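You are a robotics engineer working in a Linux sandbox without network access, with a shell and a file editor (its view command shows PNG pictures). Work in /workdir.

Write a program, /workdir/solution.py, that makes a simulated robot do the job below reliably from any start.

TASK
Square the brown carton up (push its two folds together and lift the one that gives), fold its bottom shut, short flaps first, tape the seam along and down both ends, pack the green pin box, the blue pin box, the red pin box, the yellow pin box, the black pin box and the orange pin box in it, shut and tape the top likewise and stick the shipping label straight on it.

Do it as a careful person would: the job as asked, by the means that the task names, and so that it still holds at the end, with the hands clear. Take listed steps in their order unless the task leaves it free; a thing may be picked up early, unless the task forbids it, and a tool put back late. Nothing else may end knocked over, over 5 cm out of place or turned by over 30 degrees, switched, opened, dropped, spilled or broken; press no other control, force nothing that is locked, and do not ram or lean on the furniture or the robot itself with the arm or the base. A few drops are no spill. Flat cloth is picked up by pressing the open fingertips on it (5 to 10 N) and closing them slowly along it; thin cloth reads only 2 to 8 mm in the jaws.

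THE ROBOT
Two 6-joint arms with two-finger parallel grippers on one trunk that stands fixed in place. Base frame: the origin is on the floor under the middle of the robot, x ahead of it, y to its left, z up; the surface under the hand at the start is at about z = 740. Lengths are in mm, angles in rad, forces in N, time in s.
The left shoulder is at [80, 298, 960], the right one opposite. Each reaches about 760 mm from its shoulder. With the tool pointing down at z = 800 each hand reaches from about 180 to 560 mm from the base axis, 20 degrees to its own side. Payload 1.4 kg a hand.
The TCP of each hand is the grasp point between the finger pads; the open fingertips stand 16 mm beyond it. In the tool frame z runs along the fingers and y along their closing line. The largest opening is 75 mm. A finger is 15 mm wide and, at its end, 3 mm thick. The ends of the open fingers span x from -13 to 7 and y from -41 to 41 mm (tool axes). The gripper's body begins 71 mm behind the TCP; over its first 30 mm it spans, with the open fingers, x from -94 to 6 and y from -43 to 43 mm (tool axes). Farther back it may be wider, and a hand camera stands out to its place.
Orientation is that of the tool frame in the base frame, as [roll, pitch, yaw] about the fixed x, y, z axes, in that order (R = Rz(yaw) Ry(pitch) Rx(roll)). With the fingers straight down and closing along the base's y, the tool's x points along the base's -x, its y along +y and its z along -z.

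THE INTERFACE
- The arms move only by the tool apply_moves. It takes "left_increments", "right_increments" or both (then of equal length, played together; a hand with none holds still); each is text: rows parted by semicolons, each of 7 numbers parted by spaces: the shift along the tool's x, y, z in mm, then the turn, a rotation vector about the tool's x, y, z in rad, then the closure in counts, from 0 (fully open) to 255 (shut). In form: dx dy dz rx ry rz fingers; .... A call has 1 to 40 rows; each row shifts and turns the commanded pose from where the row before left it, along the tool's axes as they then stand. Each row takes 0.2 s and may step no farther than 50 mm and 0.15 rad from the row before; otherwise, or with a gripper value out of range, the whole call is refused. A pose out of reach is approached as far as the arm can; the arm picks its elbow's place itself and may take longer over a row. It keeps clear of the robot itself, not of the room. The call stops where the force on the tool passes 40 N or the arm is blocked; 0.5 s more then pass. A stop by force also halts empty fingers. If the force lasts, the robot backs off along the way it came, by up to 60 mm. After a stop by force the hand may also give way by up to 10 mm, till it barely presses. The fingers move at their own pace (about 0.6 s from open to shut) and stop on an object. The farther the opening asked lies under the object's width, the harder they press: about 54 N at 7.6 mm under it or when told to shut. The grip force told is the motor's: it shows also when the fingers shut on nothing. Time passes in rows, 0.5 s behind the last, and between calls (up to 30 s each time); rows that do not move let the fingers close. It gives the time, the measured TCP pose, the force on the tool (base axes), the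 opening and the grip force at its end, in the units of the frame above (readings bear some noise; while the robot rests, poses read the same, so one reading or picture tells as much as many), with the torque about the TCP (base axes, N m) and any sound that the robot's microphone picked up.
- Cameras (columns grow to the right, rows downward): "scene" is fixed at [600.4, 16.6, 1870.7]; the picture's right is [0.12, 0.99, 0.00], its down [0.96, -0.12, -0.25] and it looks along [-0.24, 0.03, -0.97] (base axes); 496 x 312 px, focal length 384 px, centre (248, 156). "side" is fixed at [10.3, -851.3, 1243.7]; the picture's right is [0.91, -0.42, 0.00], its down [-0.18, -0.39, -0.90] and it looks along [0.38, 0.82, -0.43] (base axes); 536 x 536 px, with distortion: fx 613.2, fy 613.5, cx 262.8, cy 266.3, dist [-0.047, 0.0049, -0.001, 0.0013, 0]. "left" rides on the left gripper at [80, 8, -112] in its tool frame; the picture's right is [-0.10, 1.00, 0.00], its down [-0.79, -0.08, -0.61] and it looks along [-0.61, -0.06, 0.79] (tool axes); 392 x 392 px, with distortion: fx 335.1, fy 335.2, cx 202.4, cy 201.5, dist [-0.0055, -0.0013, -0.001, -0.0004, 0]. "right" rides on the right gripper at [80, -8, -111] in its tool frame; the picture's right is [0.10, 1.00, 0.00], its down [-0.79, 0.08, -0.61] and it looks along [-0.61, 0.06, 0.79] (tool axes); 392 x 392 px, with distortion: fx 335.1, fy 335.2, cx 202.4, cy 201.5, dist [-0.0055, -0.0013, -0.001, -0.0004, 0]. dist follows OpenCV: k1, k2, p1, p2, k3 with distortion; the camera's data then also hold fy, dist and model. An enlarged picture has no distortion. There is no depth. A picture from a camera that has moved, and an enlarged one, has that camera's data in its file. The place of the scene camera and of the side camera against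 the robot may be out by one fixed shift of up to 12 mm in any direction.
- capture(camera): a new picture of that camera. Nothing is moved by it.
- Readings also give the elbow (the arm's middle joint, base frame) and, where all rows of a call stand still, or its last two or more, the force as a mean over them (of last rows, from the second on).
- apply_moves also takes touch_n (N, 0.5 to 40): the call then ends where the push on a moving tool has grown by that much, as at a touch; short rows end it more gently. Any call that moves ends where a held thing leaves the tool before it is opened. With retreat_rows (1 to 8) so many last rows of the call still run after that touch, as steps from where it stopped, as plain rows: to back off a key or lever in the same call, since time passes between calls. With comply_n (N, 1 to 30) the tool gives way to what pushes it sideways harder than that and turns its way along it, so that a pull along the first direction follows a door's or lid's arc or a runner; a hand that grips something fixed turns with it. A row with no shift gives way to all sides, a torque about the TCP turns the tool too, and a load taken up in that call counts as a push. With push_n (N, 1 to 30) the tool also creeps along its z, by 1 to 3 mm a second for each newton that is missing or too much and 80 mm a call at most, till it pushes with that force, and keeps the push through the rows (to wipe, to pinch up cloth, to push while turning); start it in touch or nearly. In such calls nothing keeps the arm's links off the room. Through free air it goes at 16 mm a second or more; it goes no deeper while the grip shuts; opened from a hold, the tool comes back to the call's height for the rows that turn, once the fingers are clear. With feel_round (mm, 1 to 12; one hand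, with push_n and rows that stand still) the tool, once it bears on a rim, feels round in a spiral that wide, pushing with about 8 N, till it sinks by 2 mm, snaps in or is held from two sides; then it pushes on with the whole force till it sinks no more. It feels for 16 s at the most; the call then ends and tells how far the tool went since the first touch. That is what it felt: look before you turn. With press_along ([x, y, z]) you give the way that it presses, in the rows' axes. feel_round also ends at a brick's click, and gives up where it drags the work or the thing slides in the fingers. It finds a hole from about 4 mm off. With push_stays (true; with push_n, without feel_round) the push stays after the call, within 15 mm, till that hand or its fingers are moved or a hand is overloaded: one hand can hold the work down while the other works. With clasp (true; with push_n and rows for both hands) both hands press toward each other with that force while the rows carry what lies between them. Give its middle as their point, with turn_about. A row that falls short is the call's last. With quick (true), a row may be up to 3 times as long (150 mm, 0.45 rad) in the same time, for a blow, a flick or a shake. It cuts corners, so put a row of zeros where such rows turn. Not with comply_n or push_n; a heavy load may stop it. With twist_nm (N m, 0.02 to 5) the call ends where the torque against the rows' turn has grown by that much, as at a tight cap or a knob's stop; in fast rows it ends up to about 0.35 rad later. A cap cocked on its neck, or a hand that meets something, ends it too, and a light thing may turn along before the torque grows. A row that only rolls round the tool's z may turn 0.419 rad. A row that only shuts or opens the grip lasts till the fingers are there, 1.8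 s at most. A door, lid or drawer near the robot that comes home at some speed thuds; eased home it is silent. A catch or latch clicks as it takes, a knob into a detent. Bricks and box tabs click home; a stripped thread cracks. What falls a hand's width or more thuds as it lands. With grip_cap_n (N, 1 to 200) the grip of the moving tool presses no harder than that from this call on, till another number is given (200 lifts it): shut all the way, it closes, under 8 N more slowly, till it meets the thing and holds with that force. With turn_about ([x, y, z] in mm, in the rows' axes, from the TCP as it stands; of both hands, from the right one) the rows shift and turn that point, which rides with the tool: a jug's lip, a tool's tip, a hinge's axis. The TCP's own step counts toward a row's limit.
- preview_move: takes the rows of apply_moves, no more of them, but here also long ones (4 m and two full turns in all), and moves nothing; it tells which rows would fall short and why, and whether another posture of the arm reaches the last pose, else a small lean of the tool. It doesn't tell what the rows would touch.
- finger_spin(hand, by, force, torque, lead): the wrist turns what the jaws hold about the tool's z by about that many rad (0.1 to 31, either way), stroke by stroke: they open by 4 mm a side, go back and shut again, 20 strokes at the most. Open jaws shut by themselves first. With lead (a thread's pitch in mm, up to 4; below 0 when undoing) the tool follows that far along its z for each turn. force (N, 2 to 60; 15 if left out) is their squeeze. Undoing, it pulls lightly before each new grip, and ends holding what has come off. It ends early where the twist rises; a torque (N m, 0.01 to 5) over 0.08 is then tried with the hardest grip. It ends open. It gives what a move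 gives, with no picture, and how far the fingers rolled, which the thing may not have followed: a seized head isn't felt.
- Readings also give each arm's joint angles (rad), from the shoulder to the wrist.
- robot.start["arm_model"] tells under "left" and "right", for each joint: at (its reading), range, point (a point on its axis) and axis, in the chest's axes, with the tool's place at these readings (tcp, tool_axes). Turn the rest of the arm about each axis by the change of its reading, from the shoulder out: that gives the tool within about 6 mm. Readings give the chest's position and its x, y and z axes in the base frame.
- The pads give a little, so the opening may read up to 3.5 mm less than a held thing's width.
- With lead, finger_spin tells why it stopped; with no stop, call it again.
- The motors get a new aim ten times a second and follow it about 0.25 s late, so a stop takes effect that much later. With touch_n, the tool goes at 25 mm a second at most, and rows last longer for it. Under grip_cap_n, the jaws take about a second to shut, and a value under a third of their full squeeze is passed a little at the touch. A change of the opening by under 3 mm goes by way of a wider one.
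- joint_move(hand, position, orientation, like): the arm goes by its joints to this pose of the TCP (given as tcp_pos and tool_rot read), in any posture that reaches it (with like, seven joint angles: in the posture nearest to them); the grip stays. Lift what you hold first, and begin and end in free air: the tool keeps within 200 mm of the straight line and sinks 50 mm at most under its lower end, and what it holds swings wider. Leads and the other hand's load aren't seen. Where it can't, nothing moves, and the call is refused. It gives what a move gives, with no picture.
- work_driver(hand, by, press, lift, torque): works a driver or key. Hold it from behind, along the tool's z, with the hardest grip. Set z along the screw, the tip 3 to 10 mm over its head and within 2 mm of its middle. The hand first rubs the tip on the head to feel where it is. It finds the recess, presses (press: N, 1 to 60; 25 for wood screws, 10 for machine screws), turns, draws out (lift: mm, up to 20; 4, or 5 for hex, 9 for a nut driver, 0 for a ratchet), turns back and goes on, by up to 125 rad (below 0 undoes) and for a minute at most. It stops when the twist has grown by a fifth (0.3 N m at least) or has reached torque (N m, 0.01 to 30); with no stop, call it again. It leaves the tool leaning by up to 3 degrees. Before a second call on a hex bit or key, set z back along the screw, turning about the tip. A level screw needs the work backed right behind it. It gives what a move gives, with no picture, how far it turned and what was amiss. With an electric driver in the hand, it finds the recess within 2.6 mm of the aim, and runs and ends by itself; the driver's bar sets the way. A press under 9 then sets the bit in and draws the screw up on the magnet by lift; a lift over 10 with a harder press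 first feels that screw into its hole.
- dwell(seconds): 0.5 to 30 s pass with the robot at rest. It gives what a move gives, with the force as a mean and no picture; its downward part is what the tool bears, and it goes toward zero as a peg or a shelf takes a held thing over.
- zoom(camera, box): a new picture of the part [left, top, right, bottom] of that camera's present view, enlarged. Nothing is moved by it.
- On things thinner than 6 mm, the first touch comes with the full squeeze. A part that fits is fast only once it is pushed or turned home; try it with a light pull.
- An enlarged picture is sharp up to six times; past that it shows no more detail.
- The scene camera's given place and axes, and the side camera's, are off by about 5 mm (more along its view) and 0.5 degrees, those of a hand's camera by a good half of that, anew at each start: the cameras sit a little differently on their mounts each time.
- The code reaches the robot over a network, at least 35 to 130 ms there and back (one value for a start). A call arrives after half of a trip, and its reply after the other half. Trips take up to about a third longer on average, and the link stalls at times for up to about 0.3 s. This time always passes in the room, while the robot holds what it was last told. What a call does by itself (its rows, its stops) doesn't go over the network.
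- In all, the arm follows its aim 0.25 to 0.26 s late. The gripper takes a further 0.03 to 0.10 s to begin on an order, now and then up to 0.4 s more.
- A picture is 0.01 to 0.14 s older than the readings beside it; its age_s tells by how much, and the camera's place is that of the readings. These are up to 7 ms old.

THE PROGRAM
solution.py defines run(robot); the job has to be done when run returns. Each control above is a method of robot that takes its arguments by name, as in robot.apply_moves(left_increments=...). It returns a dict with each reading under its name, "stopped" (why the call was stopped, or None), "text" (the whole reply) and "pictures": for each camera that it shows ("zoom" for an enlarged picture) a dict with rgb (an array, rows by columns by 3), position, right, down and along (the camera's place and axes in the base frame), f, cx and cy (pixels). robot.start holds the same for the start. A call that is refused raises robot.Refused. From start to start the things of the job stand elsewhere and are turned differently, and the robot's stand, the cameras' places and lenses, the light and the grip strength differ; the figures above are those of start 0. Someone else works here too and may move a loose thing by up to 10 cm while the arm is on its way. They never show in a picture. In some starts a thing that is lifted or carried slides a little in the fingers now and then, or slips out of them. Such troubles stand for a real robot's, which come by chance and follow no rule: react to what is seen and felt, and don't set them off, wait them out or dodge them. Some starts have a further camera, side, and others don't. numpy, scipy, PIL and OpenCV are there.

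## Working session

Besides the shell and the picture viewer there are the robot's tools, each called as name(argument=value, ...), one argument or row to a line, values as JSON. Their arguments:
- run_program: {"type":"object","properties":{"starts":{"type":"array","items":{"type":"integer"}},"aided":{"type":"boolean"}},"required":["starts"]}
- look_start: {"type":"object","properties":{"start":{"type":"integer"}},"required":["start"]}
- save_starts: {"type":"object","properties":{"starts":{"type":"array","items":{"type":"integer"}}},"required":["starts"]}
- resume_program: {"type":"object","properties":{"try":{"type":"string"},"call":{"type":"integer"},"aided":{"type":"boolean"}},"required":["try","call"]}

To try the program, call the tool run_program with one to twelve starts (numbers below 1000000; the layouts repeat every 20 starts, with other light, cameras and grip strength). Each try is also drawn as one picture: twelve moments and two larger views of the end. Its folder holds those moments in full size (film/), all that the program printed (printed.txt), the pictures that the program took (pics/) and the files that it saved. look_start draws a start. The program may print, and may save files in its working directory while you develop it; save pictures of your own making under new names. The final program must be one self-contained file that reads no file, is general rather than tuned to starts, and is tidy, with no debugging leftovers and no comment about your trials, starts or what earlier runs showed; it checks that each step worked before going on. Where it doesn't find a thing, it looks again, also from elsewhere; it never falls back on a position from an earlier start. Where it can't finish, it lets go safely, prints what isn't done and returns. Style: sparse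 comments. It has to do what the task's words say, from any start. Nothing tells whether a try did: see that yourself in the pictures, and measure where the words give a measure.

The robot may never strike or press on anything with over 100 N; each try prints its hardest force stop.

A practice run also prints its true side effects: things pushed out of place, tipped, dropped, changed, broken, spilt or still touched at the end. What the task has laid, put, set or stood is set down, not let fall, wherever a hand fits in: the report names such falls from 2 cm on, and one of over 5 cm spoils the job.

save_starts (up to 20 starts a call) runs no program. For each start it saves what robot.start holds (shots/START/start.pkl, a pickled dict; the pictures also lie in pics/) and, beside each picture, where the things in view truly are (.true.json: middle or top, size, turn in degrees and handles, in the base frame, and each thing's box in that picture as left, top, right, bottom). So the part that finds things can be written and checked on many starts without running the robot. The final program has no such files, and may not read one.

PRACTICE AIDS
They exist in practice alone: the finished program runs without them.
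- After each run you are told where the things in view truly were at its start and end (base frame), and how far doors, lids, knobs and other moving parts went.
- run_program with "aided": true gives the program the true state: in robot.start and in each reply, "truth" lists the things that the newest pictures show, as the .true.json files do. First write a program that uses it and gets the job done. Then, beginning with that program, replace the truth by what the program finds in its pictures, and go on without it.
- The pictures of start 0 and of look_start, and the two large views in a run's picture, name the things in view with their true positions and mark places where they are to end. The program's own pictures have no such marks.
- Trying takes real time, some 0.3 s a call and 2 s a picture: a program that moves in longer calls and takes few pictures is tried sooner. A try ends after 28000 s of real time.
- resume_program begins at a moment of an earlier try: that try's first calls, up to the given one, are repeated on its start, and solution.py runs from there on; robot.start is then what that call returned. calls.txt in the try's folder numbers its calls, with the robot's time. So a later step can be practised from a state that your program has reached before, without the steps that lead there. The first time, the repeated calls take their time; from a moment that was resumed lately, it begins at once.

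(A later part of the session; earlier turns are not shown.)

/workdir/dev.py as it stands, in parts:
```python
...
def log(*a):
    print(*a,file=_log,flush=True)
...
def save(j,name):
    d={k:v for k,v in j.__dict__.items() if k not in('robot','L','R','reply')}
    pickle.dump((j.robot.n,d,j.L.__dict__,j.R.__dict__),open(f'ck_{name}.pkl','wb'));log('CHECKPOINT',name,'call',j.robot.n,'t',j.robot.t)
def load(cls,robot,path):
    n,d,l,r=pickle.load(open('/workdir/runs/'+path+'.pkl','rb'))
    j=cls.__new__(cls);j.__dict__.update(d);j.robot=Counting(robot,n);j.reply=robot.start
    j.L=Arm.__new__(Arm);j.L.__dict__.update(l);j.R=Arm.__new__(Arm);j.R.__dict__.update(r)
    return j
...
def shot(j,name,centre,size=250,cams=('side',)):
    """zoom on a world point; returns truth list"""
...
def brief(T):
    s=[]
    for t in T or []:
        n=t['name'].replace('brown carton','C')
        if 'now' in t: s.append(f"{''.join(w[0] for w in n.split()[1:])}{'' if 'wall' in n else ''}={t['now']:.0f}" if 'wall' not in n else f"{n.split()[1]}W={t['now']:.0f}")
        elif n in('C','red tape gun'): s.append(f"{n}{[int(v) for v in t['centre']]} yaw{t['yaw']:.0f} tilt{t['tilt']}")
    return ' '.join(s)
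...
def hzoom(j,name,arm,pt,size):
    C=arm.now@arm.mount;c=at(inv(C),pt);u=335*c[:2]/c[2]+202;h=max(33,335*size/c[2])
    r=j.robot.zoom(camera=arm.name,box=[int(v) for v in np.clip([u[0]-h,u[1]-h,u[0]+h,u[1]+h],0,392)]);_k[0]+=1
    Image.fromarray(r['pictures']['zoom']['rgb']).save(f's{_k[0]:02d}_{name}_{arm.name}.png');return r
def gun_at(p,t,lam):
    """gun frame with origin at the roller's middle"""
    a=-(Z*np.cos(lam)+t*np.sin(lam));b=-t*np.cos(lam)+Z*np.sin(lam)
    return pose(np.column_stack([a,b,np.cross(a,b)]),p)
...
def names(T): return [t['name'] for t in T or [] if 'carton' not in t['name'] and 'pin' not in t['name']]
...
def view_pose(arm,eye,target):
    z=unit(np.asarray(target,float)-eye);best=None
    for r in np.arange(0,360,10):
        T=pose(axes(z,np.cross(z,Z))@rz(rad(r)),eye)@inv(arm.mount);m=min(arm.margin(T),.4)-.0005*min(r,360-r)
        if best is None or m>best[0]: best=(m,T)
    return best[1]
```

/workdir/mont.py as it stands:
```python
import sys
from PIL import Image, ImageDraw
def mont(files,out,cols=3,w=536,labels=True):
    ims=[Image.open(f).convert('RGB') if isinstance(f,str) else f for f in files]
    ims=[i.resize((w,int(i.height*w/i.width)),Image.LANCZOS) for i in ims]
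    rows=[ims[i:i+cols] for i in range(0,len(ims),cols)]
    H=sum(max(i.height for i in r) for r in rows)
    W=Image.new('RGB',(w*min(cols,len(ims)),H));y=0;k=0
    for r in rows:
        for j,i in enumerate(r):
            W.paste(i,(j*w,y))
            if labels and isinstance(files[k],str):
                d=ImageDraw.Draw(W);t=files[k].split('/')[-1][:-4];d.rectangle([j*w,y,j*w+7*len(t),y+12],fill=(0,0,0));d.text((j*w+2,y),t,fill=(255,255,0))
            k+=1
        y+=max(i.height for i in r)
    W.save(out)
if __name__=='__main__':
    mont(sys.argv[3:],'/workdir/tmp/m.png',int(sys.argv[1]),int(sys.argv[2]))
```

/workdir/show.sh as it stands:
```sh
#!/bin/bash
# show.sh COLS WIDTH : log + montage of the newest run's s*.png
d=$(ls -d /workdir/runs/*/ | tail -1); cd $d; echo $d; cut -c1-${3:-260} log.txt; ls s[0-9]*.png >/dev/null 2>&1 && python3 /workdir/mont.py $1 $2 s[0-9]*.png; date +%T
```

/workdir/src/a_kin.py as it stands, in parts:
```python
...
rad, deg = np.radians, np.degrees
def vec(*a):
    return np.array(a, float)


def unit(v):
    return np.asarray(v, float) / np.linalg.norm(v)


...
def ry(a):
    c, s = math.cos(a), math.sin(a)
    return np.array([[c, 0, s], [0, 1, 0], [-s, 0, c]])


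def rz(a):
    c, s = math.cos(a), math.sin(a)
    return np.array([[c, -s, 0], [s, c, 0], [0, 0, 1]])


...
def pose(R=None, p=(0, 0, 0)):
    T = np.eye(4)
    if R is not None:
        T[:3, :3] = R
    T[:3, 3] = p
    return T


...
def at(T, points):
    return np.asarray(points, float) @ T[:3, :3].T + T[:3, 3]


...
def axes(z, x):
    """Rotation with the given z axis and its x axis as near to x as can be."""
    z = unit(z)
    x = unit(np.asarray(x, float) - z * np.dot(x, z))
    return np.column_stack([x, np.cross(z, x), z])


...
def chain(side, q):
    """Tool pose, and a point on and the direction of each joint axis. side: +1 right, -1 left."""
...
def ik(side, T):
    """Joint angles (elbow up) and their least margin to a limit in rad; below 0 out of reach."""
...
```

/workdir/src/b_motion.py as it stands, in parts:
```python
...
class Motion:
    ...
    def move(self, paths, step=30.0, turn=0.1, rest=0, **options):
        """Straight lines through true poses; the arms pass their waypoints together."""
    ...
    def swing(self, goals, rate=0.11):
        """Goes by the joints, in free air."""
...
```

View /workdir/tmp/m.png

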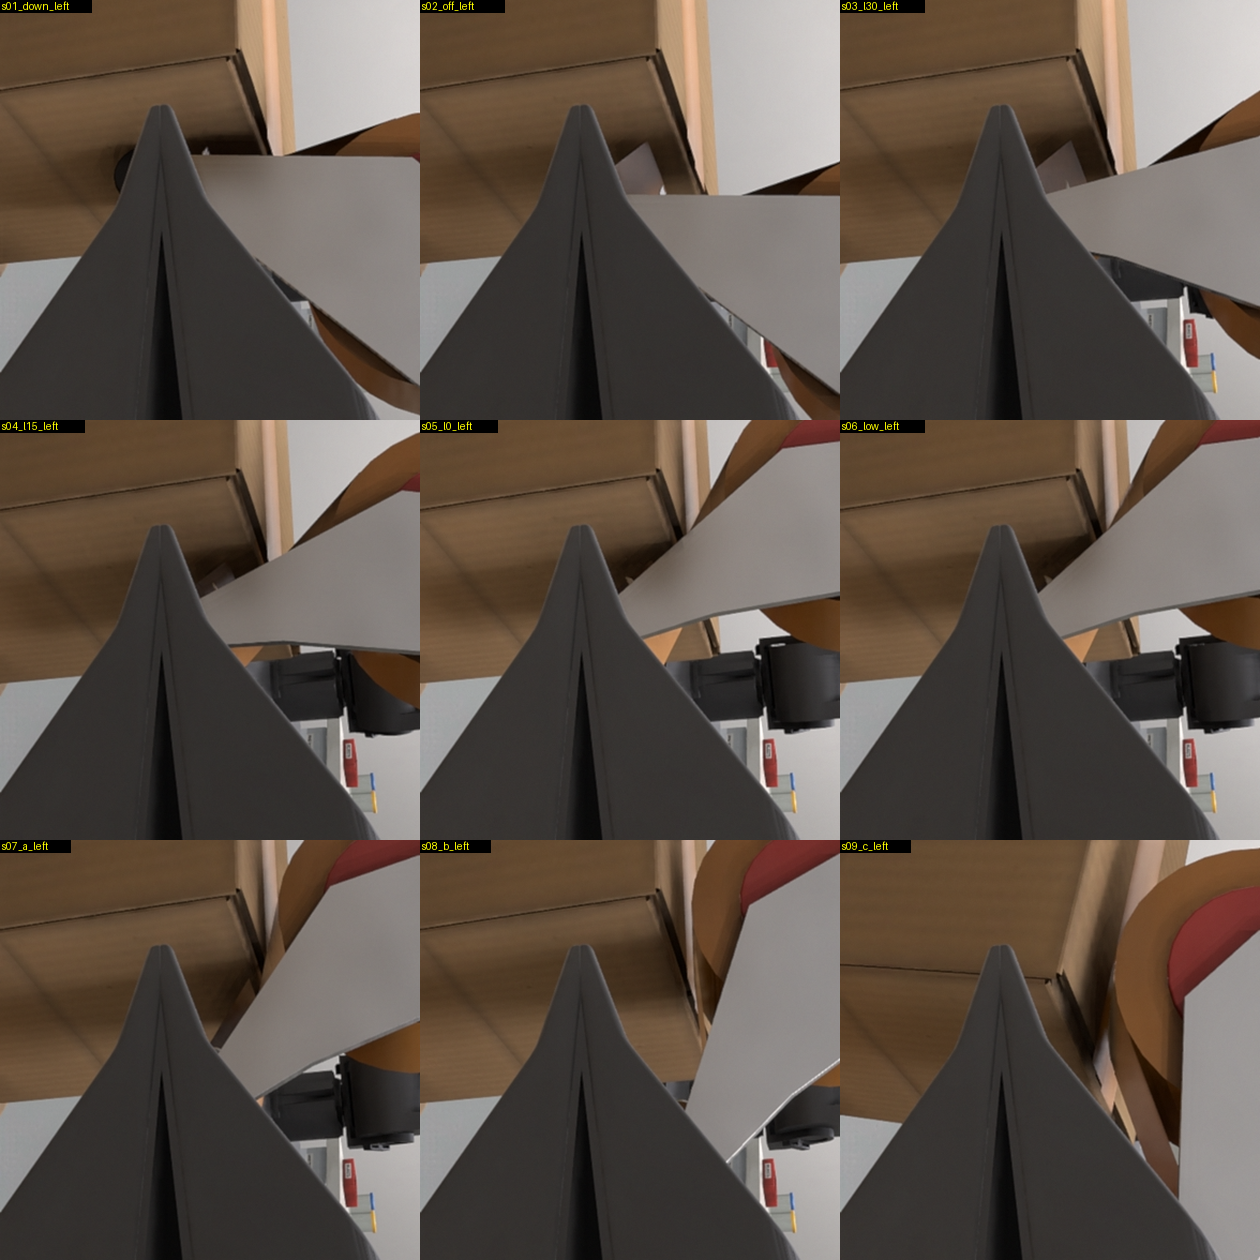

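```bash
cd /workdir; ls runs/036_start0 runs/036_start0/film; python3 -c "
from PIL import Image
i=Image.open('runs/036_start0/film.png');print(i.size)"; tail -5 runs/036_start0/calls.txt | cut -c1-200; cat runs/036_start0/printed.txt | head
```

```text
runs/036_start0:
calls.txt
ck_view.pkl
film
film.png
log.txt
pics
printed.txt
s01_down_left.png
s02_off_left.png
s03_l30_left.png
s04_l15_left.png
s05_l0_left.png
s06_low_left.png
s07_a_left.png
s08_b_left.png
s09_c_left.png
solution.py

runs/036_start0/film:
00_267s.png
01_267s.png
02_283s.png
03_283s.png
04_283s.png
05_283s.png
06_303s.png
07_303s.png
08_303s.png
09_303s.png
10_317s.png
11_317s.png
(1280, 1000)
249 313.2 s zoom
250 314.9 s apply_moves
251 314.9 s zoom
252 316.6 s apply_moves
253 316.6 s zoom
```

View /workdir/runs/036_start0/film.png

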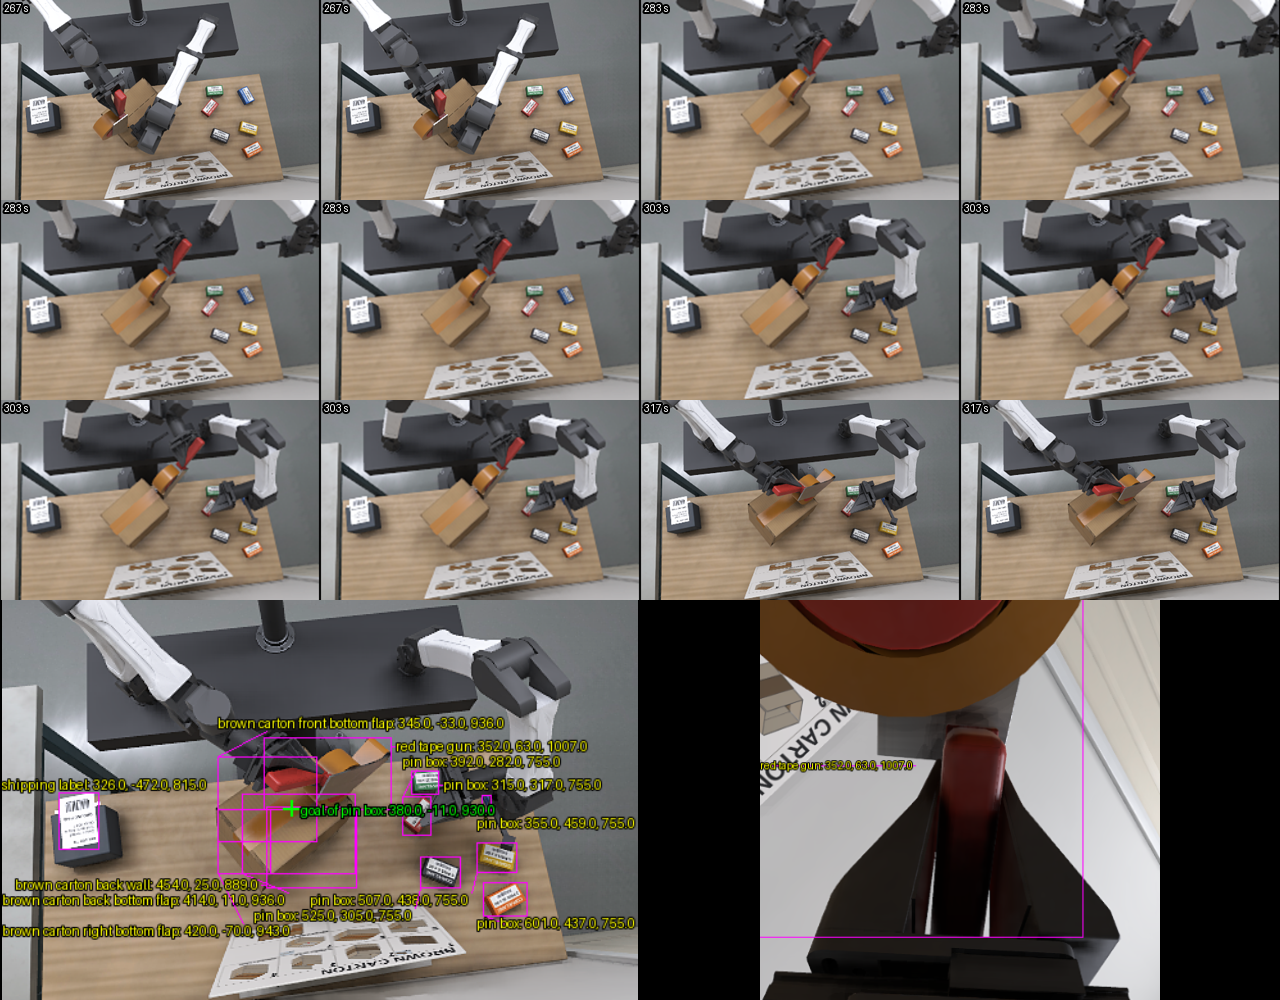

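```bash
cd /workdir; cat > solution.py <<'EOF'
exec(open('/workdir/dev.py').read())
def run(robot):
    j=load(Motion,robot,'035_start0/ck_corner');L,R=j.L,j.R;H=j.H
    M=pose(rz(rad(36)),[400,-45,920]);Mr=M[:3,:3];u,t=Mr[:,0],Mr[:,1]
    g=lambda s,h,lam:gun_at(at(M,[0,s,h]),t,rad(lam))@H
    rp=at(inv(H),[0,0,0]);rol=lambda:at(inv(M)@R.now@inv(H),[0,0,0])
    def look(n,size=110):
        T=shot(j,n,at(M,[0,170,10]),size);log(n,brief(T)[:40],rol(),names(T))
    def step(s,h,lam,ft=0,fz=0,st=8):
        R.loads['p']=(t*ft+Z*fz,rp)
        j.move({R:g(s,h,lam)},step=st)
        log(f'{s:.0f} {h:.0f} {lam}',rol(),'F',Mr.T@R.force)
        return 'snap' in j.reply['text']
    done=False
    for s in range(150,236,12):
        if step(s,-5,40): done=True;break
    look('far')
    if not done:
        for lam in range(30,-45,-8):
            if step(235,-5,lam): break
        look('tilt')
    j.robot.dwell(seconds=3);look('wait')
    step(240,80,20);look('away')
    L.fingers=0;V=view_pose(L,vec(400,400,1000),at(M,[0,130,-25]));j.swing({L:V});hzoom(j,'end',L,at(M,[0,130,-25]),110);save(j,'cut')
EOF
```

```text
(no output)
```

resume_program(
  try="035_start0",
  call=230,
  aided=true,
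)

```text
start 0: the program ran to its end; ended at 313 s after 13 calls; force stops 0; side effects: pk gun is still touched; picture: runs/037_start0/film.png
truly, at the start (base frame, mm): brown carton middle [435.0, 86.0, 742.0], turned -84.0 degrees; pin box middle [315.0, 317.0, 755.0], turned -93.0 degrees; brown carton inside top [393.0, 82.0, 823.0], turned -84.0 degrees; pin box middle [355.0, 459.0, 755.0], turned -163.0 degrees; pin box middle [396.0, 262.0, 755.0], turned -49.0 degrees; pin box middle [507.0, 438.0, 755.0], turned -114.0 degrees; pin box middle [525.0, 305.0, 755.0], turned -119.0 degrees; pin box middle [601.0, 437.0, 755.0], turned -71.0 degrees; shipping label middle [326.0, -472.0, 815.0], turned -85.0 degrees; brown carton front bottom flap middle [347.0, 78.0, 742.0], turned to 0.0 degrees (shut 90.0, open 0.0); brown carton left bottom flap middle [347.0, 108.0, 748.0], turned to 0.0 degrees (shut 90.0, open 0.0); brown carton back bottom flap middle [362.0, -81.0, 751.0], turned to 0.0 degrees (shut 90.0, open 0.0); brown carton right bottom flap middle [369.0, -111.0, 745.0], turned to -0.0 degrees (shut 90.0, open 0.0); brown carton left wall middle [432.0, 116.0, 748.0], turned to 2.0 degrees (shut 90.0, open 0.0); brown carton back wall middle [451.0, -73.0, 751.0], turned to 178.0 degrees (shut 90.0, open 0.0); brown carton right wall middle [454.0, -103.0, 745.0], turned to 2.0 degrees (shut 90.0, open 0.0)
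truly, at the end (base frame, mm): brown carton middle [333.0, -94.0, 869.0], turned -54.0 degrees; pin box middle [315.0, 317.0, 755.0], turned -93.0 degrees; brown carton inside top [399.0, -46.0, 911.0], turned -54.0 degrees; pin box middle [355.0, 459.0, 755.0], turned -163.0 degrees; pin box middle [392.0, 282.0, 755.0], turned -47.0 degrees; pin box middle [507.0, 438.0, 755.0], turned -114.0 degrees; pin box middle [525.0, 305.0, 755.0], turned -119.0 degrees; pin box middle [601.0, 437.0, 755.0], turned -71.0 degrees; shipping label middle [326.0, -472.0, 815.0], turned -85.0 degrees; red tape gun middle [256.0, 155.0, 1154.0], turned -50.0 degrees; brown carton left wall middle [334.0, 44.0, 869.0], turned to 89.3 degrees (shut 90.0, open 0.0); brown carton left bottom flap middle [357.0, 12.0, 905.0], turned to 102.1 degrees (shut 90.0, open 0.0); brown carton left top flap middle [334.0, 44.0, 784.0], turned to 0.0 degrees (shut 90.0, open 0.0); brown carton back wall middle [467.0, 1.0, 869.0], turned to 90.7 degrees (shut 90.0, open 0.0); brown carton back bottom flap middle [434.0, -23.0, 917.0], turned to 90.7 degrees (shut 90.0, open 0.0); brown carton back top flap middle [466.0, 0.0, 780.0], turned to 0.9 degrees (shut 90.0, open 0.0)
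truly, parts that move: brown carton front bottom flap turns from 90 (shut) to 0 (open) degrees: 0 at the start, 0 to 90.9 on the way, 90.9 at the end; brown carton left bottom flap turns from 90 (shut) to 0 (open) degrees: 0 at the start, 0 to 102.5 on the way, 102.1 at the end; brown carton back bottom flap turns from 90 (shut) to 0 (open) degrees: 0 at the start, 0 to 90.8 on the way, 90.7 at the end; brown carton right bottom flap turns from 90 (shut) to 0 (open) degrees: -0 at the start, -0 to 100.2 on the way, 98.5 at the end; brown carton left wall turns from 90 (shut) to 0 (open) degrees: 2 at the start, 2 to 89.3 on the way, 89.3 at the end; brown carton back wall turns from 90 (shut) to 0 (open) degrees: 178 at the start, 90.7 to 178 on the way, 90.7 at the end; brown carton right wall turns from 90 (shut) to 0 (open) degrees: 2 at the start, 2 to 89.3 on the way, 89.3 at the end; brown carton left top flap turns from 90 (shut) to 0 (open) degrees: 0 at the start, 0 to 0 on the way, 0 at the end
```

```bash
cd /workdir; ./show.sh 3 450
```

```text
/workdir/runs/037_start0/
150 -5 40 [  0.9 152.   -6.3] F [-0.5 -1.2 -4.5]
162 -5 40 [  3.4 161.    3.8] F [-1.1 -2.8 -5.2]
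174 -5 40 [  2.1 172.3   0.5] F [-1.1 -2.2 -4.6]
186 -5 40 [  2.1 183.9   2. ] F [-0.5 -1.2 -4.4]
198 -5 40 [  3.2 196.9   1.3] F [-1.7 -2.3 -5.8]
   SOUND 236 None ['heard: snap']
210 -5 40 [  3.  208.2   2.4] F [-1.6 -3.2 -5.6]
far C[333, -94, 869] yaw-54 tilt90 red tape  [  3.  208.2   2.4] ['red tape gun']
wait C[333, -94, 869] yaw-54 tilt90 red tape  [  3.  208.2   2.4] ['red tape gun']
240 80 20 [  1.4 240.1  84.3] F [ 1.6  2.3 -1.9]
away C[333, -94, 869] yaw-54 tilt90 red tape  [  1.4 240.1  84.3] ['red tape gun']
CHECKPOINT cut call 243 t 312.5
18:21:52
```

View /workdir/tmp/m.png

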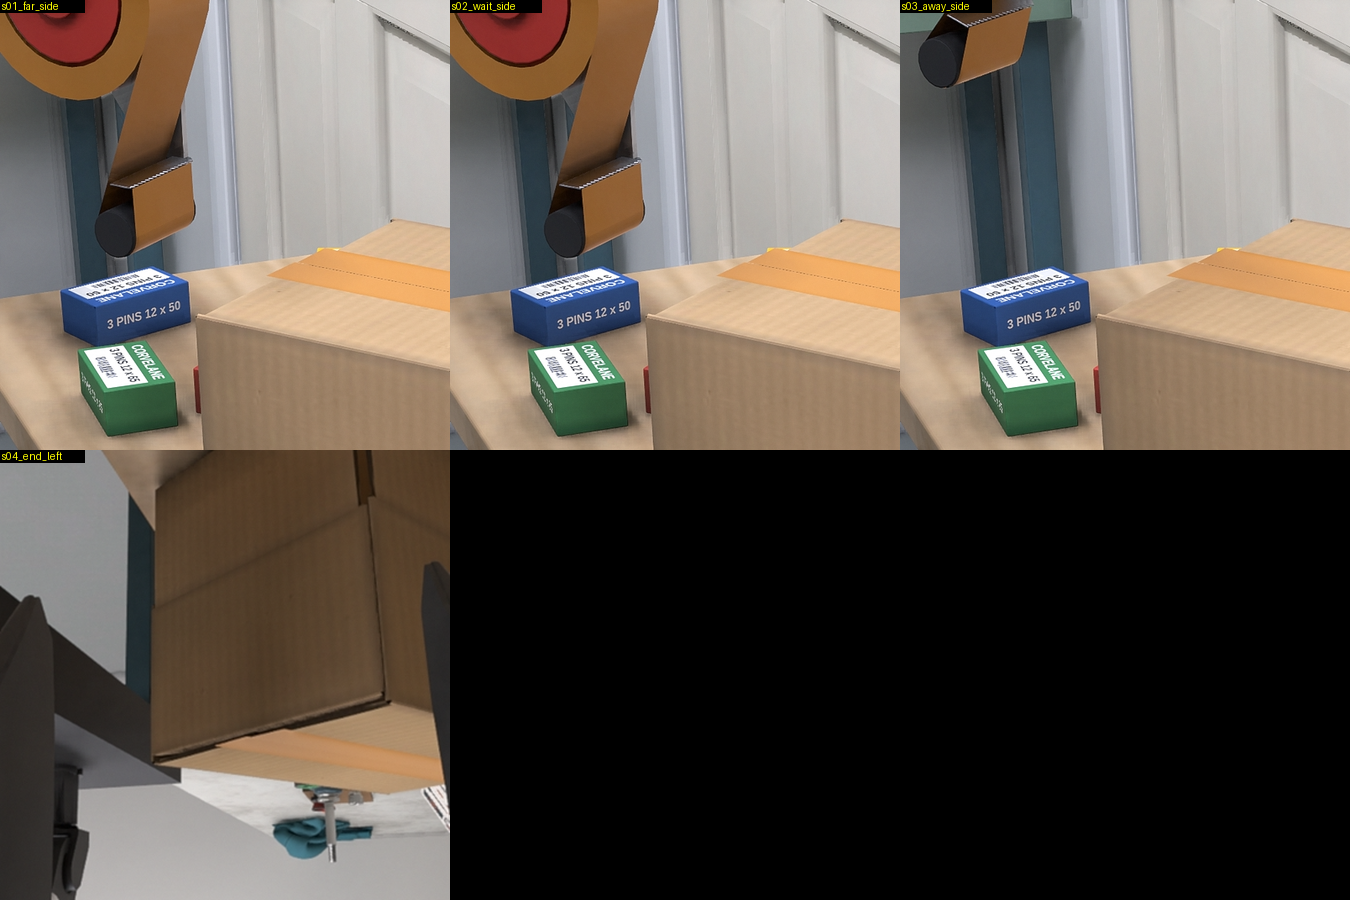

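```bash
cd /workdir
cat > t_pin.py <<'EOF'
import sys,itertools
exec(open('/workdir/src/a_kin.py').read())
np.set_printoptions(precision=1,suppress=True,linewidth=200)
def gun_at(p,t,lam):
    a=-(Z*np.cos(lam)+t*np.sin(lam));b=-t*np.cos(lam)+Z*np.sin(lam)
    return pose(np.column_stack([a,b,np.cross(a,b)]),p)
def flipped(ph,a0):
    s,c=np.sin(rad(ph)),np.cos(rad(ph));return pose(axes([s,0,-c],[c,0,s]),[a0,33.3,-2])
def tip(p,z,x,back=16):
    Rm=axes(z,x);return pose(Rm,np.asarray(p,float)-back*Rm[:,2])
def balls(side,T):
    q,m=ik(side,T);T,P,W=chain(side,q)
    A=rz(side*q[0]);knee=P[2]+A@ry(q[1]+q[2]-math.pi/2)@vec(60,0,60)
    out=[]
    def seg(a,b,r,n):
        for s in np.linspace(0,1,n): out.append([*(a+(b-a)*s),r])
    seg(P[1],P[2],40,8);seg(knee,P[3],36,6);seg(P[3],P[4],42,3)
    seg(P[4],at(T,[-44,0,-90]),40,3)
    for p,r in(([-75,0,-85],42),([-15,0,-85],42),([-25,0,-50],28),([-5,0,-15],15),([40,0,-110],12),([80,0,-112],20)): out.append([*at(T,p),r])
    return np.array(out),m
GUN=np.array([[-285,33,0,18],[-255,33,0,18],[-225,33,0,18],[-195,33,0,18],[-106,58,0,58],[-60,20,0,32],[-150,30,0,32],[0,0,0,28]],float)
def gunballs(G): return np.c_[at(G,GUN[:,:3]),GUN[:,3]]
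def clear(A,B): return (np.linalg.norm(A[:,None,:3]-B[None,:,:3],axis=2)-A[:,None,3]-B[None,:,3]).min()
if __name__=='__main__':
    M=pose(rz(rad(36)),[400,-45,920]);t=M[:3,1];H=flipped(20,-190)
    Lb,_=balls(-1,M@tip([60,-10,0],-Z-X*.35-Y*.35,Y))
    for s,lam in((31,27),(48,33)):
        G=gun_at(at(M,[0,s,5]),t,rad(lam));print(s,clear(Lb,balls(1,G@H)[0]),clear(Lb,gunballs(G)))
    for top in(920,842):
      for xc in(320,400):
        for yc in(-45,-100,-150,-200):
          for yaw in(20,30,40,50,60):
            M=pose(rz(rad(yaw)),[xc,yc,top]);t=M[:3,1]
            path=[(-150,-45,12),(-125,12,14),(0,12,30),(125,12,42),(125,-50,42)]
            Gs=[gun_at(at(M,[0,s,h]),t,rad(l)) for s,h,l in path]
            RB=[balls(1,G@H) for G in Gs];mr=min(b[1] for b in RB)
            if mr<.1: print(top,xc,yc,yaw,'right',round(mr,2));continue
            RR=np.vstack([RB[3][0],RB[4][0],gunballs(Gs[3]),gunballs(Gs[4])])
            best=(-99,)
            for v,a,b,xd in itertools.product((-20,20,60,90),(0,.35,.7,1.1),(-.3,0,.4,.8),(Y,-X,unit(Y-X),unit(X+Y))):
                Lb,m=balls(-1,M@tip([60,v,0],-Z-X*a-Y*b,xd))
                if m<.15: continue
                c=clear(Lb,RR)
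                if c>best[0]: best=(round(c),v,a,b,xd,round(m,2))
            print(top,xc,yc,yaw,'right',round(mr,2),best)
EOF
python3 t_pin.py
```

```text
31 43.255189202927085 -1.6398792889986566
48 29.885840686464988 5.822974270694395
920 320 -45 20 right 0.21 (-9, 90, 0.35, 0.8, array([0., 1., 0.]), np.float64(0.78))
920 320 -45 30 right 0.33 (6, 90, 0.7, 0.8, array([-0.7,  0.7,  0. ]), np.float64(0.71))
920 320 -45 40 right 0.41 (35, -20, 1.1, 0.4, array([-1., -0., -0.]), np.float64(0.28))
920 320 -45 50 right 0.5 (81, 20, 1.1, 0, array([-1., -0., -0.]), np.float64(0.17))
920 320 -45 60 right 0.6 (123, -20, 1.1, 0, array([-1., -0., -0.]), np.float64(0.37))
920 320 -100 20 right 0.28 (-3, 60, 0.35, 0.8, array([0., 1., 0.]), np.float64(0.86))
920 320 -100 30 right 0.33 (28, 90, 1.1, 0.8, array([-0.7,  0.7,  0. ]), np.float64(0.56))
920 320 -100 40 right 0.4 (65, -20, 1.1, 0.4, array([-1., -0., -0.]), np.float64(0.33))
920 320 -100 50 right 0.47 (95, -20, 1.1, 0.4, array([0.7, 0.7, 0. ]), np.float64(0.61))
920 320 -100 60 right 0.55 (123, -20, 1.1, 0, array([-1., -0., -0.]), np.float64(0.45))
920 320 -150 20 right 0.28 (15, 90, 0.7, 0.8, array([0., 1., 0.]), np.float64(0.61))
920 320 -150 30 right 0.33 (41, 60, 1.1, 0.8, array([0., 1., 0.]), np.float64(0.62))
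920 320 -150 40 right 0.39 (74, -20, 1.1, 0.4, array([-1., -0., -0.]), 0.24)
920 320 -150 50 right 0.44 (103, -20, 1.1, 0.4, array([0.7, 0.7, 0. ]), 0.52)
920 320 -150 60 right 0.49 (123, -20, 1.1, 0, array([-1., -0., -0.]), np.float64(0.38))
920 320 -200 20 right 0.29 (32, 90, 1.1, 0.8, array([-0.7,  0.7,  0. ]), np.float64(0.25))
920 320 -200 30 right 0.33 (53, 20, 1.1, 0.8, array([0.7, 0.7, 0. ]), 0.5)
920 320 -200 40 right 0.37 (80, -20, 1.1, 0.8, array([0.7, 0.7, 0. ]), 0.55)
920 320 -200 50 right 0.39 (103, -20, 1.1, 0.4, array([0.7, 0.7, 0. ]), 0.17)
920 320 -200 60 right 0.39 (123, -20, 1.1, 0, array([-1., -0., -0.]), np.float64(0.26))
920 400 -45 20 right 0.38 (-21, 90, 0.35, 0.8, array([0., 1., 0.]), np.float64(0.59))
920 400 -45 30 right 0.48 (-8, 90, 0.35, 0.8, array([0., 1., 0.]), np.float64(0.82))
920 400 -45 40 right 0.59 (23, 90, 1.1, 0.8, array([-0.7,  0.7,  0. ]), np.float64(0.5))
920 400 -45 50 right 0.71 (62, -20, 1.1, 0.4, array([-1., -0., -0.]), np.float64(0.24))
920 400 -45 60 right 0.71 (90, 20, 1.1, 0, array([-1., -0., -0.]), np.float64(0.15))
920 400 -100 20 right 0.4 (-17, 90, 0.7, 0.8, array([-1., -0., -0.]), np.float64(0.24))
920 400 -100 30 right 0.5 (14, 90, 0.7, 0.8, array([0., 1., 0.]), np.float64(0.59))
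920 400 -100 40 right 0.6 (41, 60, 1.1, 0.8, array([0., 1., 0.]), np.float64(0.62))
920 400 -100 50 right 0.73 (70, 20, 1.1, 0.4, array([0.7, 0.7, 0. ]), np.float64(0.35))
920 400 -100 60 right 0.54 (103, -20, 1.1, 0.4, array([0.7, 0.7, 0. ]), 0.46)
920 400 -150 20 right 0.43 (-17, 90, 0.7, 0.8, array([-1., -0., -0.]), 0.26)
920 400 -150 30 right 0.52 (33, 90, 1.1, 0.8, array([-0.7,  0.7,  0. ]), np.float64(0.27))
920 400 -150 40 right 0.63 (53, 20, 1.1, 0.8, array([0.7, 0.7, 0. ]), 0.51)
920 400 -150 50 right 0.57 (80, -20, 1.1, 0.8, array([0.7, 0.7, 0. ]), 0.56)
920 400 -150 60 right 0.43 (103, -20, 1.1, 0.4, array([0.7, 0.7, 0. ]), 0.19)
920 400 -200 20 right 0.46 (-19, 90, 0.35, 0.8, array([0., 1., 0.]), 0.46)
920 400 -200 30 right 0.55 (24, 60, 0.7, 0.8, array([0., 1., 0.]), 0.23)
920 400 -200 40 right 0.6 (53, 20, 1.1, 0.8, array([0.7, 0.7, 0. ]), 0.23)
920 400 -200 50 right 0.45 (80, -20, 1.1, 0.8, array([0.7, 0.7, 0. ]), 0.26)
920 400 -200 60 right 0.36 (80, -20, 1.1, 0.8, array([0.7, 0.7, 0. ]), 0.64)
842 320 -45 20 right 0.27 (-9, 90, 0.35, 0.8, array([0., 1., 0.]), np.float64(0.88))
842 320 -45 30 right 0.33 (7, 90, 0.7, 0.8, array([-0.7,  0.7,  0. ]), np.float64(0.73))
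842 320 -45 40 right 0.41 (34, 90, 1.1, 0.8, array([0., 1., 0.]), np.float64(0.61))
842 320 -45 50 right 0.5 (75, 20, 1.1, 0, array([-1., -0., -0.]), np.float64(0.4))
842 320 -45 60 right 0.55 (123, -20, 1.1, 0, array([-1., -0., -0.]), np.float64(0.61))
842 320 -100 20 right 0.28 (1, 60, 0.35, 0.8, array([0., 1., 0.]), np.float64(0.95))
842 320 -100 30 right 0.33 (31, 90, 1.1, 0.8, array([-0.7,  0.7,  0. ]), np.float64(0.6))
842 320 -100 40 right 0.4 (60, 60, 1.1, 0, array([-1., -0., -0.]), np.float64(0.23))
842 320 -100 50 right 0.47 (109, -20, 1.1, 0, array([-1., -0., -0.]), np.float64(0.31))
842 320 -100 60 right 0.39 (130, -20, 1.1, -0.3, array([-1., -0., -0.]), np.float64(0.22))
842 320 -150 20 right 0.28 (17, 90, 1.1, 0.8, array([0.7, 0.7, 0. ]), np.float64(0.59))
842 320 -150 30 right 0.33 (43, 60, 1.1, 0.8, array([0., 1., 0.]), np.float64(0.62))
842 320 -150 40 right 0.39 (74, -20, 1.1, 0.4, array([-1., -0., -0.]), 0.42)
842 320 -150 50 right 0.43 (123, -20, 1.1, 0, array([-1., -0., -0.]), 0.25)
842 320 -150 60 right 0.25 (130, -20, 1.1, -0.3, array([-1., -0., -0.]), np.float64(0.19))
842 320 -200 20 right 0.29 (31, 90, 1.1, 0.8, array([-0.7,  0.7,  0. ]), 0.49)
842 320 -200 30 right 0.33 (51, 20, 1.1, 0.8, array([0.7, 0.7, 0. ]), np.float64(0.68))
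842 320 -200 40 right 0.37 (80, -20, 1.1, 0.8, array([0.7, 0.7, 0. ]), 0.74)
842 320 -200 50 right 0.3 (103, -20, 1.1, 0.4, array([0.7, 0.7, 0. ]), 0.46)
842 320 -200 60 right 0.18 (123, -20, 1.1, 0, array([-1., -0., -0.]), np.float64(0.26))
842 400 -45 20 right 0.38 (-8, 90, 0.35, 0.8, array([0., 1., 0.]), np.float64(0.86))
842 400 -45 30 right 0.48 (1, 60, 0.35, 0.8, array([0., 1., 0.]), np.float64(0.94))
842 400 -45 40 right 0.59 (28, 90, 1.1, 0.8, array([-0.7,  0.7,  0. ]), np.float64(0.6))
842 400 -45 50 right 0.71 (59, 60, 1.1, 0, array([-1., -0., -0.]), np.float64(0.15))
842 400 -45 60 right 0.52 (103, -20, 1.1, 0, array([-1., -0., -0.]), np.float64(0.21))
842 400 -100 20 right 0.4 (-6, 20, 0.35, 0.8, array([0.7, 0.7, 0. ]), np.float64(0.7))
842 400 -100 30 right 0.5 (17, 90, 1.1, 0.8, array([0.7, 0.7, 0. ]), np.float64(0.57))
842 400 -100 40 right 0.6 (43, 60, 1.1, 0.8, array([0., 1., 0.]), np.float64(0.62))
842 400 -100 50 right 0.54 (74, -20, 1.1, 0.4, array([-1., -0., -0.]), 0.34)
842 400 -100 60 right 0.32 (109, -20, 0.7, 0, array([-1., -0., -0.]), 0.19)
842 400 -150 20 right 0.43 (0, 90, 0.7, 0.8, array([-0.7,  0.7,  0. ]), 0.38)
842 400 -150 30 right 0.52 (33, 90, 1.1, 0.8, array([-0.7,  0.7,  0. ]), 0.51)
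842 400 -150 40 right 0.56 (53, 20, 1.1, 0.8, array([0.7, 0.7, 0. ]), np.float64(0.68))
842 400 -150 50 right 0.35 (80, -20, 1.1, 0.8, array([0.7, 0.7, 0. ]), 0.74)
842 400 -150 60 right 0.16 (103, -20, 1.1, 0.4, array([0.7, 0.7, 0. ]), 0.48)
842 400 -200 20 right 0.46 (1, 90, 0.7, 0.8, array([0., 1., 0.]), 0.18)
842 400 -200 30 right 0.54 (34, 90, 1.1, 0.8, array([0., 1., 0.]), 0.34)
842 400 -200 40 right 0.38 (53, 20, 1.1, 0.8, array([0.7, 0.7, 0. ]), 0.49)
842 400 -200 50 right 0.19 (80, -20, 1.1, 0.8, array([0.7, 0.7, 0. ]), 0.5)
842 400 -200 60 right 0.05
```

```bash
cd /workdir; cat t_lay.py t_lay2.py; ls shots/0 shots/0/pics; python3 -c "
import json
d=json.load(open('shots/0/pics/000_scene.true.json'));print(type(d))
for t in (d if isinstance(d,list) else d.get('things',d)): print(t)
"
```

```text
import json,glob,numpy as np,cv2
ims=[]
for s in range(20):
    th={}
    for f in glob.glob(f'shots/{s}/pics/*.true.json'):
        d=json.load(open(f));d=d if isinstance(d,list) else d.get('things',d)
        for t in d:
            if 'size' in t and 'centre' in t: th[(t['name'],tuple(t['centre']))]=t
    im=np.full((330,640,3),255,np.uint8)
    P=lambda x,y:(int(320-y*0.42),int(330-(x-20)*0.42))
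    for x in range(100,800,100): cv2.line(im,P(x,800),P(x,-800),(225,225,225))
    for y in range(-700,800,100): cv2.line(im,P(0,y),P(800,y),(225,225,225) if y else (150,150,150))
    cv2.line(im,P(135,400),P(135,-400),(0,0,0),2)
    for y in(300,-300): cv2.circle(im,P(60,y),8,(0,0,0),2)
    out=[]
    for (n,c),t in th.items():
        a=np.radians(t['yaw']);R=np.array([[np.cos(a),-np.sin(a)],[np.sin(a),np.cos(a)]]);h=np.array(t['size'][:2])/2;c=np.array(c[:2])
        if n=='brown carton': c=c+R@[80,0];h=np.array([190,128])
        q=[P(*(c+R@(h*k))) for k in([1,1],[1,-1],[-1,-1],[-1,1])]
        cv2.polylines(im,[np.array(q)],True,(0,0,200) if 'gun' in n else (200,0,0) if 'pin' in n else (0,120,0),1)
        if 'pin' not in n: out.append(f"{n.split()[-1]} {t['centre'][0]:.0f},{t['centre'][1]:.0f},{t['yaw']:.0f}")
    print(s,'; '.join(out))
    cv2.putText(im,str(s),(5,20),0,.7,(0,0,0),2);ims.append(im)
cv2.imwrite('tmp/m.png',np.vstack([np.hstack(ims[i:i+3]+[ims[0]*0]*(3-len(ims[i:i+3]))) for i in range(0,20,3)]))
import pickle,numpy as np,cv2
ims=[];k=0.3
for s in range(20):
    st=pickle.load(open(f'shots/{s}/start.pkl','rb'));p=st['pictures']['scene']
    W,H=int(1500*k),int(800*k)
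    c,r=np.meshgrid(np.arange(W),np.arange(H));P=np.stack([850-r/k,700-c/k,740+0*c],-1)-np.array(p['position'])
    x,y,z=P@p['right'],P@p['down'],P@p['along']
    im=cv2.remap(p['rgb'],(p['f']*x/z+p['cx']).astype('f4'),(p['f']*y/z+p['cy']).astype('f4'),cv2.INTER_CUBIC)[...,::-1].copy()
    for xx in range(100,850,100):
        for yy in range(-800,701,100): cv2.circle(im,(int((700-yy)*k),int((850-xx)*k)),1,(255,0,0) if yy and xx!=400 else (0,255,255),-1)
    cv2.putText(im,str(s)+(' S' if 'side' in st['pictures'] else ''),(5,20),0,.7,(0,0,255),2);ims.append(im)
cv2.imwrite('tmp/m.png',np.vstack([np.hstack(ims[i:i+4]) for i in range(0,20,4)]))
shots/0:
pics
start.pkl

shots/0/pics:
000_left.json
000_left.png
000_left.true.json
000_right.json
000_right.png
000_right.true.json
000_scene.json
000_scene.png
000_scene.true.json
000_side.json
000_side.png
000_side.true.json
<class 'dict'>
{'name': 'brown carton', 'centre': [435.0, 86.0, 742.0], 'size': [220.0, 96.0, 4.0], 'yaw': -84.0, 'tilt': 0, 'foot_top_z': [740.0, 743.0]}
{'name': 'pin box', 'centre': [315.0, 317.0, 755.0], 'size': [75.0, 44.0, 30.0], 'yaw': -93.0, 'tilt': 0, 'foot_top_z': [740.0, 770.0], 'box': [319, 133, 347, 151]}
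{'name': 'brown carton inside', 'top': [393.0, 82.0, 823.0], 'size': [208.0, 148.0], 'yaw': -84.0}
{'name': 'pin box', 'centre': [355.0, 459.0, 755.0], 'size': [75.0, 44.0, 30.0], 'yaw': -163.0, 'tilt': 0, 'foot_top_z': [740.0, 770.0], 'box': [368, 134, 396, 164]}
{'name': 'pin box', 'centre': [396.0, 262.0, 755.0], 'size': [75.0, 44.0, 30.0], 'yaw': -49.0, 'tilt': 0, 'foot_top_z': [740.0, 770.0], 'box': [305, 156, 333, 185]}
{'name': 'pin box', 'centre': [507.0, 438.0, 755.0], 'size': [75.0, 44.0, 30.0], 'yaw': -114.0, 'tilt': 0, 'foot_top_z': [740.0, 770.0], 'box': [370, 189, 401, 212]}
{'name': 'pin box', 'centre': [525.0, 305.0, 755.0], 'size': [75.0, 44.0, 30.0], 'yaw': -119.0, 'tilt': 0, 'foot_top_z': [740.0, 770.0], 'box': [326, 200, 357, 224]}
{'name': 'pin box', 'centre': [601.0, 437.0, 755.0], 'size': [75.0, 44.0, 30.0], 'yaw': -71.0, 'tilt': 0, 'foot_top_z': [740.0, 770.0], 'box': [375, 220, 409, 246]}
{'name': 'shipping label', 'centre': [326.0, -472.0, 815.0], 'size': [76.0, 114.0, 0.0], 'yaw': -85.0, 'tilt': 0, 'foot_top_z': [814.0, 816.0], 'box': [44, 150, 75, 194]}
{'name': 'brown carton front bottom flap', 'centre': [347.0, 78.0, 742.0], 'handles': [[311.0, 110.0, 742.0]], 'moves': 'turns', 'axis': [-0.1, 1.0, 0.0], 'pivot': [387.0, 82.0, 742.0], 'now': 0.0, 'shut_open': [90.0, 0.0], 'box': [235, 142, 287, 179]}
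{'name': 'brown carton left bottom flap', 'centre': [347.0, 108.0, 748.0], 'handles': [[318.0, 79.0, 749.0]], 'moves': 'turns', 'axis': [0.1, -0.99, 0.03], 'pivot': [388.0, 112.0, 748.0], 'now': 0.0, 'shut_open': [90.0, 0.0], 'box': [237, 143, 293, 179]}
{'name': 'brown carton back bottom flap', 'centre': [362.0, -81.0, 751.0], 'handles': [[334.0, -120.0, 751.0]], 'moves': 'turns', 'axis': [0.1, -1.0, 0.0], 'pivot': [403.0, -77.0, 751.0], 'now': 0.0, 'shut_open': [90.0, 0.0], 'box': [165, 153, 241, 194]}
{'name': 'brown carton right bottom flap', 'centre': [369.0, -111.0, 745.0], 'handles': [[335.0, -89.0, 744.0]], 'moves': 'turns', 'axis': [-0.1, 0.99, -0.03], 'pivot': [410.0, -107.0, 745.0], 'now': -0.0, 'shut_open': [90.0, 0.0]}
{'name': 'brown carton left wall', 'centre': [432.0, 116.0, 748.0], 'moves': 'turns', 'axis': [-1.0, -0.1, 0.0], 'pivot': [440.0, 37.0, 749.0], 'now': 2.0, 'shut_open': [90.0, 0.0], 'box': [242, 168, 302, 209]}
{'name': 'brown carton back wall', 'centre': [451.0, -73.0, 751.0], 'moves': 'turns', 'axis': [-1.0, -0.1, 0.0], 'pivot': [462.0, -182.0, 749.0], 'now': 178.0, 'shut_open': [90.0, 0.0], 'box': [168, 178, 249, 227]}
{'name': 'brown carton right wall', 'centre': [454.0, -103.0, 745.0], 'moves': 'turns', 'axis': [-1.0, -0.1, 0.0], 'pivot': [446.0, -23.0, 743.0], 'now': 2.0, 'shut_open': [90.0, 0.0]}
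```

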